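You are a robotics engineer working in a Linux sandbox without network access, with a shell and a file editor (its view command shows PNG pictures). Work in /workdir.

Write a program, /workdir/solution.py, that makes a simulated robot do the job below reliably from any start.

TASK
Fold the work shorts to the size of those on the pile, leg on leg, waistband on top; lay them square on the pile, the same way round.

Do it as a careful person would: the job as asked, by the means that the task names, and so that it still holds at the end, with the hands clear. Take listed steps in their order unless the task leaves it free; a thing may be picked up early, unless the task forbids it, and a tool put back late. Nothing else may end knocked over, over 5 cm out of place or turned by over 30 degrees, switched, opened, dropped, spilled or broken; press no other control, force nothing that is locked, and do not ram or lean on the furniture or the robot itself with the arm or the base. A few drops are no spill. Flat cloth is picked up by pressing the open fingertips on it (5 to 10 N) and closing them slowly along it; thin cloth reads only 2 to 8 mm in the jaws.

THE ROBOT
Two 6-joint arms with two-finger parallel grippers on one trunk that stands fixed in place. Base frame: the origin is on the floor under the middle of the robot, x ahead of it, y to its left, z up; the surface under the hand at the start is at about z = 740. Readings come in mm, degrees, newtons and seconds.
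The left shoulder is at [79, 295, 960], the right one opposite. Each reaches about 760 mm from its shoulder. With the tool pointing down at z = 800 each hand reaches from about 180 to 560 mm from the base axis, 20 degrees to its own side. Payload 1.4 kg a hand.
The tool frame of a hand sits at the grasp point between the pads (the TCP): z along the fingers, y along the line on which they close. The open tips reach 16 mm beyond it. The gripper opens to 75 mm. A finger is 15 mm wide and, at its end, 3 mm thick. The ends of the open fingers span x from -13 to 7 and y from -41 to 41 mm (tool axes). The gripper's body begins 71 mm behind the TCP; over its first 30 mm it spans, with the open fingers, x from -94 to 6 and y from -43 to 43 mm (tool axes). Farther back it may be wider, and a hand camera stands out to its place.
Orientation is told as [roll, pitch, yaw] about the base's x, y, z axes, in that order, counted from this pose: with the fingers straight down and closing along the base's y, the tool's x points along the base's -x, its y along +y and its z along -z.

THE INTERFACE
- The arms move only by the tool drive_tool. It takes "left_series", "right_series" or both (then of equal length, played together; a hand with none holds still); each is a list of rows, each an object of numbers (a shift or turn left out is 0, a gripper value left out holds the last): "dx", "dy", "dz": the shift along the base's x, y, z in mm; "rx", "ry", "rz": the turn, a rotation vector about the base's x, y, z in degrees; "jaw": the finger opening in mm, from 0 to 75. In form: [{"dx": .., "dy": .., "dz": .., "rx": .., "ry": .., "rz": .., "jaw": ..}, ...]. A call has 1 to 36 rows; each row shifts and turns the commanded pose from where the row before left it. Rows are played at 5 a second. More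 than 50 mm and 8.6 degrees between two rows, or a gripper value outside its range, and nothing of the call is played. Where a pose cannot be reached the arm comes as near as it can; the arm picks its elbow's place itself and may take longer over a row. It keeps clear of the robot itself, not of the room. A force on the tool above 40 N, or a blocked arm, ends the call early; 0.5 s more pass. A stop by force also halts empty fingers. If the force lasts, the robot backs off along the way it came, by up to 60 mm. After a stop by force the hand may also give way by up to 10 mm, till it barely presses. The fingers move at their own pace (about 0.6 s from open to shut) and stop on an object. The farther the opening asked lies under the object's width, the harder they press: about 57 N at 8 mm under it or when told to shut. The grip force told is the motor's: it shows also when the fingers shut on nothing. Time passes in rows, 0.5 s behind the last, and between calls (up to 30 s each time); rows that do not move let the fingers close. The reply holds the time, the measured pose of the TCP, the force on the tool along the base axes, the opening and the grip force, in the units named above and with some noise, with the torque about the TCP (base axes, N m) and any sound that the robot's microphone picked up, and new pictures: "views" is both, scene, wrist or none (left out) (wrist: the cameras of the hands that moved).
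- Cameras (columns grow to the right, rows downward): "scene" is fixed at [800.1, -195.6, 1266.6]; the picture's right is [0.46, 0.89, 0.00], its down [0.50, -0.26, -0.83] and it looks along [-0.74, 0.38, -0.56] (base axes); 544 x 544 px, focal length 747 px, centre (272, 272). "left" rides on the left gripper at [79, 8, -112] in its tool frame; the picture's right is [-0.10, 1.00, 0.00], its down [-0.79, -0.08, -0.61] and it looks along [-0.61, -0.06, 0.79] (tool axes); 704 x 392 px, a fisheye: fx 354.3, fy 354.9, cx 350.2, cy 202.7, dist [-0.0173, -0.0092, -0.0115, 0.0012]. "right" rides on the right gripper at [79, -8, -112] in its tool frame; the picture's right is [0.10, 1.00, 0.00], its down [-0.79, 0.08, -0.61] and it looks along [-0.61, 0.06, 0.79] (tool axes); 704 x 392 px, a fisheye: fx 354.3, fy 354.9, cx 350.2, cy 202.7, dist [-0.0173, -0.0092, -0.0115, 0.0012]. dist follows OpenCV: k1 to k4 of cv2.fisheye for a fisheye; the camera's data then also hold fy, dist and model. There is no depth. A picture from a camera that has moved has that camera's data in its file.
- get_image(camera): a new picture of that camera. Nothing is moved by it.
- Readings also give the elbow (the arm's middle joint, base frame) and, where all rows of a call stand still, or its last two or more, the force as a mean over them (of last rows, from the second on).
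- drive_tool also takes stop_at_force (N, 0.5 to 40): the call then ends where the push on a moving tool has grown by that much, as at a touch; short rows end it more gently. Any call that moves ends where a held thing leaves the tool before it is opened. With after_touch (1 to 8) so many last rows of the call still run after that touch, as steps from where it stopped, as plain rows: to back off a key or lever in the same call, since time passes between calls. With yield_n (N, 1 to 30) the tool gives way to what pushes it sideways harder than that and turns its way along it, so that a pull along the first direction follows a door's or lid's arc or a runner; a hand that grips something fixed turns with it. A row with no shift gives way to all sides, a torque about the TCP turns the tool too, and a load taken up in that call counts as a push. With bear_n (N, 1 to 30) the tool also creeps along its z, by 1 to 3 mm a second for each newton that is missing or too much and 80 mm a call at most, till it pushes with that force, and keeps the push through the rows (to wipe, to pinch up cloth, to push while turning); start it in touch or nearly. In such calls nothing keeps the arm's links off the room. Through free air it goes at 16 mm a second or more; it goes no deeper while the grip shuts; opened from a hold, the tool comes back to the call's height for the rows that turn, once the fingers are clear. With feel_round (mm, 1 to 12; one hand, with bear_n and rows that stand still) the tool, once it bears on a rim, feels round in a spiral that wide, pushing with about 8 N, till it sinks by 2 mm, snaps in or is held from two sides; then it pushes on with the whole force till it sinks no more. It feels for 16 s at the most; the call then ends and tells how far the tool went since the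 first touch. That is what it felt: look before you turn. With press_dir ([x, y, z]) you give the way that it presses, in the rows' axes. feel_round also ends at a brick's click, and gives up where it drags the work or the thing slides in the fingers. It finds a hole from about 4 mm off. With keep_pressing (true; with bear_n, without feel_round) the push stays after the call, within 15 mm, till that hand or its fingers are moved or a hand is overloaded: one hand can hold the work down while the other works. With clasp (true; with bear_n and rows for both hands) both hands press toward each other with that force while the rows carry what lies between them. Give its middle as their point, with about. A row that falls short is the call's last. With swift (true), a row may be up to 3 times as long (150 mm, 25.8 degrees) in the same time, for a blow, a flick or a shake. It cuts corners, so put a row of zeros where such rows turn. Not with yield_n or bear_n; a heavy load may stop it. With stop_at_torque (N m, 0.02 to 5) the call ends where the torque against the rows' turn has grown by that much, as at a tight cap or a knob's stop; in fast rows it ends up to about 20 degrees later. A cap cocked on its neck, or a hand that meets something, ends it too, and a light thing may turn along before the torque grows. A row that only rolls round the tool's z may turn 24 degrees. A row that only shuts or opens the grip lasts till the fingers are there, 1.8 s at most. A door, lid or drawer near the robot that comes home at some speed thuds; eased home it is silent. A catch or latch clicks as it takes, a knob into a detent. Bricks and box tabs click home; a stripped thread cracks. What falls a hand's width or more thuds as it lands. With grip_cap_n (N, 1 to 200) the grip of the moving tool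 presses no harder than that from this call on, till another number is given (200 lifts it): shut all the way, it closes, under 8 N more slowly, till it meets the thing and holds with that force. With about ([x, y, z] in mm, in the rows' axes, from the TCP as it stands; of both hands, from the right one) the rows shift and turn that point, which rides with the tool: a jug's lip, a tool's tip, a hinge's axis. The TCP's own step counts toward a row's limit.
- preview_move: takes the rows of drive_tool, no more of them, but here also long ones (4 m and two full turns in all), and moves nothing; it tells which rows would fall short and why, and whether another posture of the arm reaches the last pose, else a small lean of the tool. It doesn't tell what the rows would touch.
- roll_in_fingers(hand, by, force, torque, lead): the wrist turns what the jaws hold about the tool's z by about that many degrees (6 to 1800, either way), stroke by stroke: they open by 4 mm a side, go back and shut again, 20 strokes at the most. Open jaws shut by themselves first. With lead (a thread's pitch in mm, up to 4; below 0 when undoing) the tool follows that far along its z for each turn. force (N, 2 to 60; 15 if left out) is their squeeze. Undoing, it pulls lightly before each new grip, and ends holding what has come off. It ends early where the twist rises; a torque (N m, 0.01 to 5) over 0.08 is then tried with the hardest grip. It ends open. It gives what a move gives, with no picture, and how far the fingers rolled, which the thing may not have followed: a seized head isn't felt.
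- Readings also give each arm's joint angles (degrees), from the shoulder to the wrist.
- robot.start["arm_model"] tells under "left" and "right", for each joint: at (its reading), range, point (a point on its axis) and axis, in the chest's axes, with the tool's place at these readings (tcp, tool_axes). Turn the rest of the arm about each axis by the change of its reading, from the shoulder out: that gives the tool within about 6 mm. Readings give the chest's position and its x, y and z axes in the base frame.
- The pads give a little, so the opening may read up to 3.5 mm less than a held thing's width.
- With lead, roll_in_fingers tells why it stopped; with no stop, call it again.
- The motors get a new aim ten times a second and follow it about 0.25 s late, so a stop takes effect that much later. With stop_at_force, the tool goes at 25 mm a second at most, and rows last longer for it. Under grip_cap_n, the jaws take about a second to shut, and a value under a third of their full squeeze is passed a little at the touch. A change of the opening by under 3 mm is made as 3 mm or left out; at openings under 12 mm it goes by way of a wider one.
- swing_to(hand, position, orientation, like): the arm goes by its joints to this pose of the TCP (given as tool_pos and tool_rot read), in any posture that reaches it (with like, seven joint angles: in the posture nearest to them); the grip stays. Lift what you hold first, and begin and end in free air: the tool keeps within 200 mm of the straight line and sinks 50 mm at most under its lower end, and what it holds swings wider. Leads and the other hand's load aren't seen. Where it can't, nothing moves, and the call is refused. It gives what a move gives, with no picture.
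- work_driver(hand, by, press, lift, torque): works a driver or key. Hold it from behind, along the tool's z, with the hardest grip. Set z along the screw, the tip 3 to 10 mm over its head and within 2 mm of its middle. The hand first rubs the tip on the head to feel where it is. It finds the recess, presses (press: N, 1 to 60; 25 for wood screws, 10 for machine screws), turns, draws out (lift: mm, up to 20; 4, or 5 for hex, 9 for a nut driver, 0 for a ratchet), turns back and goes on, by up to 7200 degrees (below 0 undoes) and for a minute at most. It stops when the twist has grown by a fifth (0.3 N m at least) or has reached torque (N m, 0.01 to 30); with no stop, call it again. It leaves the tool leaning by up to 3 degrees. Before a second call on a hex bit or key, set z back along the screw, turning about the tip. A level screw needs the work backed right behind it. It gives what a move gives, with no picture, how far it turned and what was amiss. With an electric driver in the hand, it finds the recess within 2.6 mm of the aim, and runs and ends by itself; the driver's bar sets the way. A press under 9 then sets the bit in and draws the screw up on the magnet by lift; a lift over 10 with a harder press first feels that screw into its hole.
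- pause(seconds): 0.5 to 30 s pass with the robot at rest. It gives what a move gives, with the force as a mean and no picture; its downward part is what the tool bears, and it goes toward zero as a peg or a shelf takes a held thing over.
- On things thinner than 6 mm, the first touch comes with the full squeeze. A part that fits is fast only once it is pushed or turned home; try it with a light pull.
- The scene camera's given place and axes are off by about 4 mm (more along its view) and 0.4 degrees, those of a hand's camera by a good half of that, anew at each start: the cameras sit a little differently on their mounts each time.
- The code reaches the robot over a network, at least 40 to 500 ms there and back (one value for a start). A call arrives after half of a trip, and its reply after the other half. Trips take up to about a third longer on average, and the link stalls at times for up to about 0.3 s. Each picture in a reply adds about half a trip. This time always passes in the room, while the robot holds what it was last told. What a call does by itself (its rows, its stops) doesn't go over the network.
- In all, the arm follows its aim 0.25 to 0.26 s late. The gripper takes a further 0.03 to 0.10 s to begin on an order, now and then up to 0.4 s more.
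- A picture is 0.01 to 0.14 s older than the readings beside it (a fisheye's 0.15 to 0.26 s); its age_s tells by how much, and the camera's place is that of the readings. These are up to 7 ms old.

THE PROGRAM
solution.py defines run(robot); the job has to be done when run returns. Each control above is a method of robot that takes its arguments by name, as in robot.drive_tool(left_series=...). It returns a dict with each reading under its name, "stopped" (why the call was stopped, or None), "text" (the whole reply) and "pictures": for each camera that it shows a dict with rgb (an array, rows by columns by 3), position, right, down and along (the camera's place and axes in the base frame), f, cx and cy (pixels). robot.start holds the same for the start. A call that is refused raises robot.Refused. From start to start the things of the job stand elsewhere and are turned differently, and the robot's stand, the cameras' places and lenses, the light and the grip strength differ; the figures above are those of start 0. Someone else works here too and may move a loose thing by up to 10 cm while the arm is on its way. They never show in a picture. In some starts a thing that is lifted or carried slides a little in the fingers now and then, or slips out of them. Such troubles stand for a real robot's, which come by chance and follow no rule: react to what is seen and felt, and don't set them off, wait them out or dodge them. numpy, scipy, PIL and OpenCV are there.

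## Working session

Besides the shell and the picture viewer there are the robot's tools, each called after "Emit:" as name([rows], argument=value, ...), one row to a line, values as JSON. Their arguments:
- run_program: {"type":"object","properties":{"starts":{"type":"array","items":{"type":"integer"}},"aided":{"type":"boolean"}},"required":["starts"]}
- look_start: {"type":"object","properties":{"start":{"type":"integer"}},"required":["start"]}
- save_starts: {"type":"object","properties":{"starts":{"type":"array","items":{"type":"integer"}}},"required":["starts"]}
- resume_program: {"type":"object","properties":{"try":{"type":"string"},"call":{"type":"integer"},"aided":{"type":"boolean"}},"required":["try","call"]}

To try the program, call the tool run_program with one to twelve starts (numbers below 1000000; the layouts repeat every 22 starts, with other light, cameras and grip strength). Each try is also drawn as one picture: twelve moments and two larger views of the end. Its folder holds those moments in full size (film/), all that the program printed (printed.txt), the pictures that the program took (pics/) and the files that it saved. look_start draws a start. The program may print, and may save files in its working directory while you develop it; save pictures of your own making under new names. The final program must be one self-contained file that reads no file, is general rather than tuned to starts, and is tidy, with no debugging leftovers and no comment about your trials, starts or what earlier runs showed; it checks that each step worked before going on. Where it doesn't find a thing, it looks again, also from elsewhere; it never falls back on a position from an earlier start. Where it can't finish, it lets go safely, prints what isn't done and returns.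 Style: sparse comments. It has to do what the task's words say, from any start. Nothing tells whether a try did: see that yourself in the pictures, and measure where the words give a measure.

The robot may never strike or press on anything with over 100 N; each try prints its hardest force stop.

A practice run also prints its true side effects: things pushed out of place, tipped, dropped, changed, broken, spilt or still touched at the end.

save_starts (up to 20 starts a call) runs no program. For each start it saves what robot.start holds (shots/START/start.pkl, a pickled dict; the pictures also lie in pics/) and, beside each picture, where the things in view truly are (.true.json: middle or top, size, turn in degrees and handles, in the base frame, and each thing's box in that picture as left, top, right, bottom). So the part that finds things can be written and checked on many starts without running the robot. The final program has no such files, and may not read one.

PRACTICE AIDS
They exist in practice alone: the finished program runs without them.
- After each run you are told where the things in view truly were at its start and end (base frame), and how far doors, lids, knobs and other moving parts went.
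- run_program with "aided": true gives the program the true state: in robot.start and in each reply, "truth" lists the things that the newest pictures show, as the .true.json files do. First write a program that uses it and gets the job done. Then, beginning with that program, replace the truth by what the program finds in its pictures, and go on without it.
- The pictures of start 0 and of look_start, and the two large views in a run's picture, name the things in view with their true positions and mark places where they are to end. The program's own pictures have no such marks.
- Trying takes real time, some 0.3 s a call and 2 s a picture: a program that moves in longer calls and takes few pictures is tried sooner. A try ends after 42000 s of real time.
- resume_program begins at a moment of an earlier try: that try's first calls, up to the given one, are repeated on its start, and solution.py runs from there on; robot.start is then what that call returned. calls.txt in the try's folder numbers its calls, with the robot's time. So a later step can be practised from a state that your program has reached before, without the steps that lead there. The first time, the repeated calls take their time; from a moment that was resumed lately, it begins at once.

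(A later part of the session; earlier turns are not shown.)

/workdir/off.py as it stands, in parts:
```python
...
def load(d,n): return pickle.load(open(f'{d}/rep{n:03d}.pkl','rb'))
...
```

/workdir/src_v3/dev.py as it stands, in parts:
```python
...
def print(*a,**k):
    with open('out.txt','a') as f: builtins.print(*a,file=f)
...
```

View /workdir/tmp/a.png

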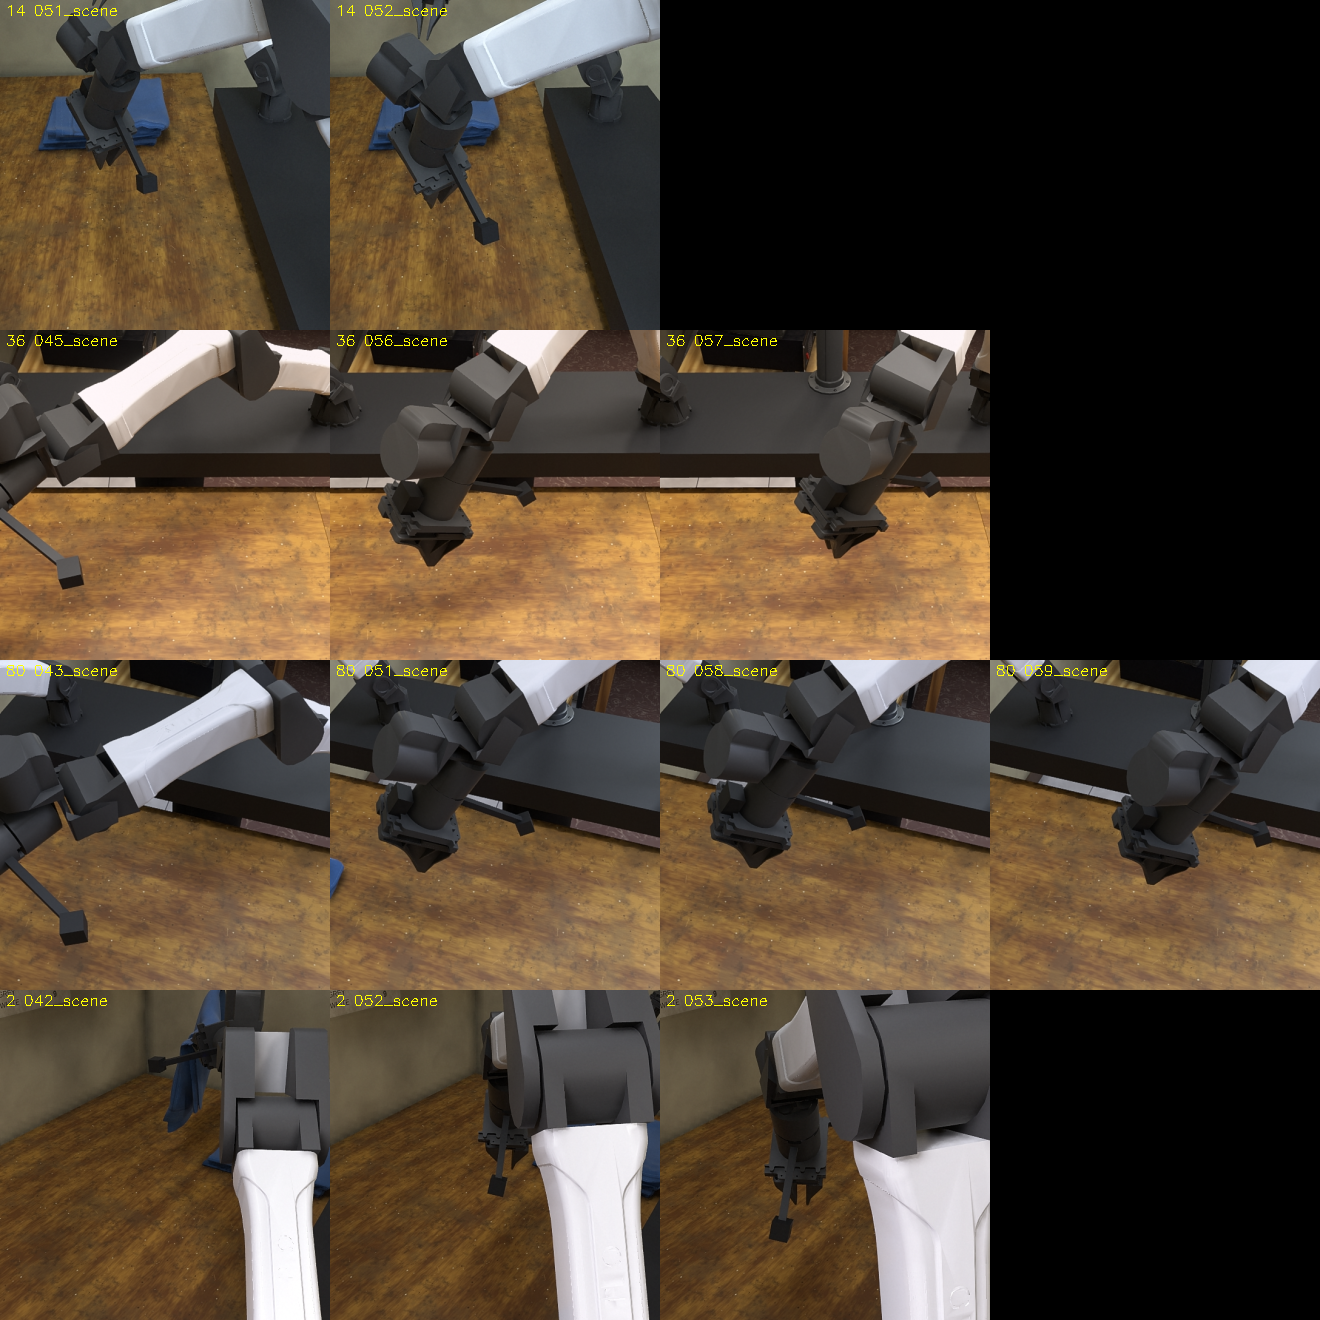

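```bash
cd /workdir && python3 - <<'E'
import pickle,glob,re,collections
C=collections.defaultdict(list)
for f in sorted(glob.glob('runs/*/log.pkl')):
    try: L=pickle.load(open(f,'rb'))
    except Exception as e: continue
    for i,r in enumerate(L):
        if not isinstance(r,dict): continue
        if r.get('stopped'): C[re.sub(r'[\d.]+','#',r['stopped'])].append((f[5:-8],i+1))
        elif 'reach' in r.get('text',''): C['R:'+re.sub(r'[-\d.]+','#',[l for l in r['text'].split('\n') if 'reach' in l][0])[:200]].append((f[5:-8],i+1))
for k,v in C.items(): print(len(v),k,v[-8:])
L=pickle.load(open('runs/019_start0/log.pkl','rb'))
for r in L:
    if r['stopped']: print(r['text'][:700]); print('--')
E
grep -v PLAN runs/019_start0/out.txt | sed -n '38,75p' | cut -c1-200
```

```text
4 stopped in row # (left hand): the force on the tool passed its limit at # N (the readings are from after the stop); the commanded pose is now the measured one [('005_start0', 4), ('007_start11', 16), ('007_start2', 16), ('007_start9', 16)]
13 R:left hand out of reach, approached as far as the arm can: row # (row #: the arm would meet the other arm; short by # mm and # degrees) [('009_start8', 5), ('009_start9', 11), ('019_start0', 13), ('019_start0', 14), ('019_start102', 28), ('019_start102', 29), ('019_start102', 31), ('019_start6', 31)]
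30 R:right hand out of reach, approached as far as the arm can: row # (row #: the arm would meet the other arm; short by # mm and # degrees) [('009_start9', 6), ('009_start9', 7), ('009_start9', 9), ('009_start9', 10), ('019_start0', 17), ('019_start0', 18), ('019_start6', 28), ('019_start6', 30)]
4 stopped in row # (left hand): the held thing left the tool; the commanded pose is now the measured one [('006_start0', 3), ('006_start22', 3), ('019_start25', 34), ('019_start58', 33)]
3 R:right hand out of reach, approached as far as the arm can: row # (row #: joint # at its end (# is at the shoulder); short by # mm and # degrees) [('006_start6', 1), ('006_start6', 2), ('006_start6', 3)]
5 stopped in row # (right hand): the arm was blocked; the commanded pose is now the measured one [('007_start0', 15), ('013_start5', 39), ('013_start5', 40), ('019_start0', 43), ('019_start11', 58)]
2 stopped in row # (left hand): the arm was blocked (arm near the other arm); the commanded pose is now the measured one [('009_start0', 7), ('009_start8', 6)]
1 R:right hand out of reach, approached as far as the arm can: row # (row #: the arm would meet the robot's body; short by # mm and # degrees) [('009_start5', 8)]
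3 stopped in row # (right hand): the held thing left the tool; the commanded pose is now the measured one [('009_start7', 11), ('011_start8', 14), ('012_start15', 30)]
2 stopped in row # (left hand): the arm was blocked (hand on the other arm); the commanded pose is now the measured one [('019_start102', 30), ('019_start6', 29)]
2 R:left hand out of reach, approached as far as the arm can: row # (row #: the arm is stretched; short by # mm and # degrees) [('019_start102', 35), ('019_start6', 35)]
t: 126.3
left_tool_pos: [330.7, -136.1, 920.1]
left_tool_rot: [13.3, -36.9, -86.8]
left_contact_force: [2.7, -4.2, 1.7]
left_ft_torque: [0.03, -0.02, 0.06]
left_width: 14.0
left_finger_force: 0.0
left_joint angles: [58.7, 29.2, 0.0, 87.6, 24.6, 85.9, -22.2]
left_elbow: [137.0, 172.9, 1191.0]
right_tool_pos: [226.5, -531.6, 987.3]
right_tool_rot: [26.2, 10.6, -93.5]
right_contact_force: [-1.5, 4.0, -1.6]
right_ft_torque: [0.19, 0.03, 0.0]
right_width: 14.0
right_finger_force: 0.1
right_joint angles: [-73.3, 8.6, 0.0, 100.0, 71.6, 61.9, 22.6]
right_elbow: [76.9, -357.0, 1220.8]
left joints allow a turn about the tool's z of: [90.0, -140.0]
right joints allow a turn about the tool's z of: [100.
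--
    r [394.8  79.1 805.3] err[ 3.1  1.9 -6.7][ 0.5 -0.2 -0.3] F[0.0, -0.5, -2.1] w75.1 g0.0
   T [[190, 363, 744], [187, -195, 743], [652, -117, 745], [649, 271, 750]] neck [668  80 742] top 780.0 open 0.93
#12 t 34.7 real 173 rows 3 gap 105 
    r [278.1  78.  847.3] err[-2.8  0.  -4.7][-0.6  0.   0.7] F[4.1, 6.1, 0.4] w75.1 g0.1
   T [[190, 363, 744], [187, -195, 743], [652, -117, 745], [649, 271, 750]] neck [668  80 742] top 780.0 open 0.93
#13 t 36.7 real 175 rows 8 gap 36 
    r [260.7  75.5 790.5] err[-0.1 -2.5  3.5][-0.2  0.1  0.1] F[0.6, 0.1, 1.8] w75.1 g0.0
    l [632.3  95.3 805.4] err[-11.8  19.8  18.4][ 0.5  1.6 -1.5] F[-8.9, 4.3, 0.4] w75.1 g0.0
    !! left hand out of reach, approached as far as the arm can: row 7 (row 7: the arm would meet the other arm; short by 28.0 mm and 1.0 degrees)
   T [[190, 363, 744], [187, -195, 743], [652, -117, 745], [649, 271, 750]] neck [668  80 742] top 780.0 open 0.93
[60, 250, 250]
#14 t 39.4 real 178 rows 4 gap 32 
    l [643.8  84.8 778.4] err[-0.4  9.  18.4][0.3 0.2 0.6] F[-9.6, 4.3, 0.3] w75.1 g0.0
    r [255.6  77.1 758.8] err[-5.  -0.9 -1.2][-0.7  0.9 -1.3] F[-0.1, -1.3, 2.1] w72.0 g0.2
    !! left hand out of reach, approached as far as the arm can: row 3 (row 3: the arm would meet the other arm; short by 9.0 mm and 0.0 degrees)
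   T [[190, 363, 744], [187, -195, 743], [652, -117, 745], [649, 271, 750]] neck [668  80 742] top 780.0 open 0.93
#15 t 41.4 real 195 rows 7 gap 28 
    l [639.4  77.6 741.4] err[-4.9  1.8 -0.6][0.6 1.3 0.2] F[-3.6, 3.3, 12.2] w75.1 g0.1
    r [257.2  74.2 738.3] err[-3.4 -3.8 -3.8][-0.7  0.5  1. ] F[-0.1, -1.1, 11.2] w71.8 g0.1
   T [[190, 363, 744], [186, -195, 743], [654, -120, 745], [655, 269, 750]] neck [672  78 742] top 774.0 open 0.94
#16 t 49.4 real 312 rows 5 gap 25 
    r [258.2  75.5 737.9] err[-2.4 -2.6 -4.1][-0.4  0.3  1.2] F[0.8, 0.1, 13.5] w4.9 g7.8
    l [643.7  72.9 741.6] err[-0.6 -2.9 -0.4][0.3 0.3 0.2] F[0.1, 0.5, 12.4] w7.6 g20.5
   T [[179, 330, 743], [169, -155, 743], [657, -97, 746], [664, 230, 750]] neck [667  76 775] top 784.0 open 0.86
#17 t 50.5 real 328 rows 4 gap 25 
    l [645.6  72.2 747.1] err[  0.7  -0.9 -26.6][ 0.  -0.1  0.5] F[-1.9, 1.2, 4.0] w7.4 g19.5
    r [259.4  77.3 741.1] err[  0.4  -0.2 -29.6][0.  0.1 1.3] F[1.7, 2.1, 8.9] w4.9 g8.2
    !! right hand out of reach, approached as far as the arm can: row 2 (row 2: the arm would meet the other arm; short by 11.0 mm and 0.0 degrees)
   T [[179, 330, 743], [169, -155, 743], [657, -97, 746], [664, 230, 750]] neck [666  76 775] top 784.0 open 0.86
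span 382.44226294267145
#18 t 51.9 real 350 rows 27 gap 31 
    l [634.5  80.5 750.5] err[ -20.9  145.3 -209.5][ 42.5  13.2 -35.1] F[9.0, -3.2, -1.7] w7.4 g19.3
    r [260.5  65.6 746.6] err[ -79.5  335.2 -285.4][ 11.8  16.8 -36.5] F[2.3, 4.7, -2.3] w4.5 g6.7
    !! right hand out of reach, approached as far as the arm can: row 2 (row 2: the arm would meet the other arm; short by 15.0 mm and 1.0 degrees)
   T [[171, 322, 744], [169, -155, 743], [659, -91, 746], [657, 232, 751]] neck [654  82 777] top 787.0 open 0.84
#19 t 58.3 real 428 rows 27 gap 150 
    l [630.7   1.5 899.1] err[-11.   -2.2 -10.9][-0.6  3.9 -0.4] F[9.0, -4.8, -0.3] w5.9 g11.3
    r [ 324.5 -202.4  986.9] err[ 3.6 -8.7  7.9][-0.5 -1.   1.4] F[-3.0, -2.5, -4.5] w4.5 g6.6
```

```bash
cd /workdir && python3 - <<'E'
import pickle,glob
for f in sorted(glob.glob('runs/019*/log.pkl')+glob.glob('runs/013*/log.pkl')):
    L=pickle.load(open(f,'rb'))
    print(f[5:-8],' '.join(f"{r['left_width']:.1f}/{r['right_width']:.1f}@{r['left_tool_pos'][2]-750:.0f}" if min(r['left_width'],r['right_width'])<13 else '.' for r in L[12:] ).replace('. ',''))
E
grep -h -A14 '^#37' runs/019_start14/out.txt | grep -v PLAN| cut -c1-150;  grep -h -A3 '^#39' runs/019_start14/out.txt | grep -v PLAN| cut -c1-150; grep -h -B1 -A4 '^#3[89]' runs/019_start3/out.txt | grep -v PLAN| cut -c1-150
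```

```text
013_start14 6.6/4.4@4 6.3/4.3@34 4.7/4.3@209 4.7/4.3@111 4.7/4.3@16 5.1/8.8@3 5.0/8.6@36 5.0/8.0@307 4.8/7.0@302 4.8/7.0@159 4.6/7.0@61 4.5/7.1@62 .
013_start15 6.8/5.2@13 6.0/3.6@33 4.8/3.6@229 4.8/3.6@116 4.8/3.6@26 7.2/7.6@10 6.8/7.6@40 6.8/7.2@307 6.8/7.2@323 6.8/7.2@171 6.4/7.2@80 .
013_start2 7.2/3.5@-3 6.8/3.5@7 6.0/3.5@193 6.0/3.5@93 6.0/3.5@-2 8.0/8.5@-6 7.2/7.8@24 7.0/7.8@294 7.0/7.5@280 6.8/7.5@131 6.8/7.5@45 .
013_start3 6.8/4.2@11 6.2/4.2@23 4.8/4.2@216 4.8/4.2@113 4.8/4.2@18 8.0/7.6@7 6.6/6.8@38 6.6/6.4@309 6.0/6.0@309 6.0/6.0@166 6.0/6.0@74 .
013_start5 7.0/4.6@16 6.6/4.4@39 4.8/4.4@218 4.8/4.4@122 4.8/4.4@26 6.4/8.1@10 5.5/6.6@41 5.5/4.6@314 5.1/4.6@321 5.1/4.6@171 4.8/4.6@75 .
013_start8 7.0/3.5@11 6.5/3.5@33 6.5/3.5@230 6.5/3.5@118 6.2/3.5@29 7.5/8.0@13 7.0/7.8@45 6.8/7.8@316 5.5/7.5@320 5.5/7.5@172 5.5/7.5@72 5.2/7.5@74 .
019_start0 7.6/4.9@4 7.4/4.9@6 7.4/4.5@12 5.9/4.5@156 5.9/4.5@122 5.9/4.5@25 0.0/7.9@-0 0.0/7.7@40 0.0/7.7@311 0.0/3.1@312 0.0/3.1@142 0.0/3.1@66 0.0/3.1@67 34.9/3.1@66 34.9/3.1@165 .
019_start102 6.3/4.8@4 5.7/3.6@24 5.7/3.6@225 5.7/3.6@170 5.7/3.6@119 5.7/3.6@15 0.0/0.0@71 0.0/0.0@85 0.0/0.0@312 0.0/0.0@353 0.0/0.0@161 0.0/0.0@63 0.0/0.0@66 35.1/0.0@71 35.1/0.0@163 14.1/0.0@158 14.1/0.0@158 14.1/0.0@158 14.1/0.0@158 .
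019_start11 74.6/6.5@170 74.6/6.0@170 7.2/5.5@14 7.0/3.6@36 6.7/3.6@240 6.7/3.6@185 6.7/3.6@126 6.7/3.6@25 7.2/8.9@11 7.2/8.6@43 7.2/8.4@310 7.0/8.2@314 7.0/7.9@173 6.5/7.7@81 6.5/7.7@75 35.5/7.7@83 35.5/7.9@179 14.4/7.9@165 14.4/7.7@165 14.4/7.7@165 14.4/7.7@165 .
019_start14 6.8/7.2@4 6.4/7.1@30 4.8/6.7@226 4.8/6.7@163 4.8/6.7@121 4.8/6.6@16 8.9/8.9@5 8.6/8.8@37 8.3/8.5@300 7.8/8.0@296 7.8/8.0@169 7.4/7.9@55 7.1/8.0@54 7.1/7.9@58 35.1/7.9@56 35.1/7.9@152 .
019_start2 6.8/5.5@-3 6.5/3.5@19 4.8/3.5@216 4.8/3.5@154 4.8/3.5@112 4.8/3.5@4 9.0/9.8@-3 6.5/9.2@28 6.5/9.0@288 6.5/8.8@277 6.5/9.0@141 6.5/8.8@42 6.5/8.8@50 35.5/8.8@46 35.5/8.8@145 .
019_start25 7.2/4.4@10 6.8/4.4@33 6.0/4.4@236 6.0/4.4@168 4.8/4.4@126 4.8/4.4@20 0.0/8.8@2 0.0/8.8@32 0.0/8.8@300 0.0/8.0@297 0.0/8.0@152 0.0/8.0@62 0.0/8.0@53 0.0/8.0@61 35.2/8.0@64 35.2/8.0@166 .
019_start3 7.6/4.8@10 7.2/3.6@35 6.0/3.6@242 6.0/3.6@173 6.0/3.6@124 6.0/3.6@20 7.6/8.6@5 6.8/8.4@35 6.8/8.4@303 6.4/5.4@301 6.4/5.4@166 6.4/5.2@67 5.2/5.2@60 5.2/5.2@64 35.2/5.2@69 35.2/5.2@165 .
019_start36 7.2/5.4@4 6.8/3.2@29 5.8/3.2@226 5.8/3.2@178 5.8/3.2@118 5.8/3.2@17 7.6/7.2@5 7.2/6.8@37 7.2/6.8@304 6.8/6.5@300 6.8/6.8@164 6.5/6.8@57 6.5/6.8@63 6.5/6.5@62 35.3/6.5@62 35.3/6.5@156 .
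019_start58 7.3/4.4@4 6.1/4.2@28 6.0/4.4@231 6.0/4.2@164 6.0/4.2@118 6.1/4.4@17 .
019_start6 6.2/4.8@3 5.0/4.5@23 4.8/4.5@225 4.8/4.5@175 4.8/4.5@118 4.8/4.5@19 0.0/0.0@86 0.0/0.0@106 0.0/0.0@308 0.0/0.0@332 0.0/0.0@168
019_start80 7.6/4.3@4 7.3/4.3@28 6.5/4.3@224 5.9/4.3@175 5.9/4.3@116 5.9/4.3@16 8.9/10.3@5 8.1/10.0@38 8.1/9.5@301 6.5/8.4@296 6.2/8.9@159 6.2/8.9@56 6.2/8.9@42 35.4/8.6@40 35.4/8.6@168 14.3/8.6@156 14.3/8.6@156 14.3/8.6@156 14.3/8.6@156 .
019_start9 74.9/6.5@171 74.9/6.1@171 7.6/6.8@15 7.2/3.4@35 7.2/3.0@239 7.2/3.0@187 7.2/3.0@128 7.2/3.0@27 8.4/8.7@11 7.6/8.7@43 7.2/8.4@307 7.2/8.0@324 6.8/8.0@187 6.8/8.0@83 6.5/7.6@83 34.6/7.6@82 34.6/7.6@181 13.7/7.6@168 13.7/7.6@167 13.7/7.6@167 13.7/7.6@167 .
#37 t 120.7 real 925 rows 15 gap 120 
    l [ 319.3 -403.4  805.7] err[4.7 3.5 6.8][ 0.4 -0.4  0.4] F[-3.3, 9.6, 2.4] w7.4 g51.4
    r [ 423.3 -582.7  804.3] err[0.3 4.8 5.3][ 1.4  0.  -0.6] F[-0.1, 0.6, 1.0] w7.9 g17.6
   T [[599, -531, 755], [587, -553, 750], [612, -413, 749], [589, -395, 745]] neck [ 505 -258  754] top 832.0 open 0.29
REL [[312, -164], [299, -186], [329, -47], [307, -28], [227, 112]] 832.0 C [[29, 6], [171, -254], [312, -164], [227, 112]] [426.0, -531.0, 764.0] -88.
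#38 t 125.8 real 994 rows 18 gap 103 
    l [ 313.8 -409.5  803.7] err[-0.7 -2.7  4.8][-2.6  1.4  0.5] F[-0.7, 1.8, -0.2] w7.1 g49.9
    r [ 287.6 -607.2  794.3] err[ 2.4  8.3 -4.7][ 2.3 -0.4  1.4] F[2.5, -3.1, -2.0] w8.0 g17.5
   T [[470, -663, 781], [452, -675, 774], [548, -573, 782], [548, -542, 775]] neck [ 547 -378  791] top 820.0 open 0.3
REL [[178, -290], [160, -302], [259, -203], [261, -172], [265, -8]] 820.0 C [[19, -3], [2, -282], [178, -290], [263, -5]] [426.0, -532.0, 764.0] -88.0
#39 t 127.2 real 1011 rows 4 gap 89 
    l [ 310.2 -409.9  808.3] err[-4.3 -3.   9.4][-1.   3.6 -1.2] F[0.1, -3.2, 1.7] w7.1 g50.1
    r [ 319.9 -615.6  802.1] err[-2.   1.8  3.1][ 0.4  0.2 -0.3] F[-2.3, 4.3, 1.0] w7.9 g17.8
   T [[478, -664, 781], [460, -676, 774], [551, -570, 777], [549, -541, 775]] neck [ 546 -377  791] top 830.0 open 0.29
#38 t 122.2 real 864 rows 14 gap 93 
    l [ 360.8 -389.5  809.9] err[ 8.3  3.2 10.8][-0.3 -0.3  1.6] F[-1.5, 8.5, 2.6] w6.4 g18.5
    r [ 472.  -561.9  798.2] err[ 1.1  7.1 -0.8][ 1.5 -0.1  0.3] F[2.6, -0.1, 0.0] w5.2 g37.4
   T [[625, -519, 741], [608, -547, 741], [672, -386, 771], [655, -378, 744]] neck [ 570 -233  759] top 822.0 open 0.3
REL [[315, -119], [301, -149], [351, 17], [333, 24], [236, 161]] 822.0 C [[33, 3], [206, -209], [351, 17], [234, 160]] [446.0, -542.0, 764.0] -95.0
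--
#39 t 127.9 real 933 rows 20 gap 106 
    l [ 354.7 -394.2  801.3] err[ 2.3 -1.6  2.2][-1.6 -0.3  0.9] F[-1.3, 1.0, -1.2] w5.2 g10.6
    r [ 286.9 -585.6  797.1] err[ 4.2  8.4 -2. ][ 1.4 -1.1  1.4] F[3.3, -2.6, -1.5] w5.2 g36.9
   T [[462, -673, 774], [433, -686, 773], [557, -605, 791], [569, -574, 775]] neck [ 606 -423  795] top 820.0 open 0.31
REL [[166, -287], [139, -303], [255, -211], [264, -179], [288, -26]] 820.0 C [[-12, -264], [166, -287], [289, -20], [28, 8]] [446.0, -542.0, 764.0] -9
```

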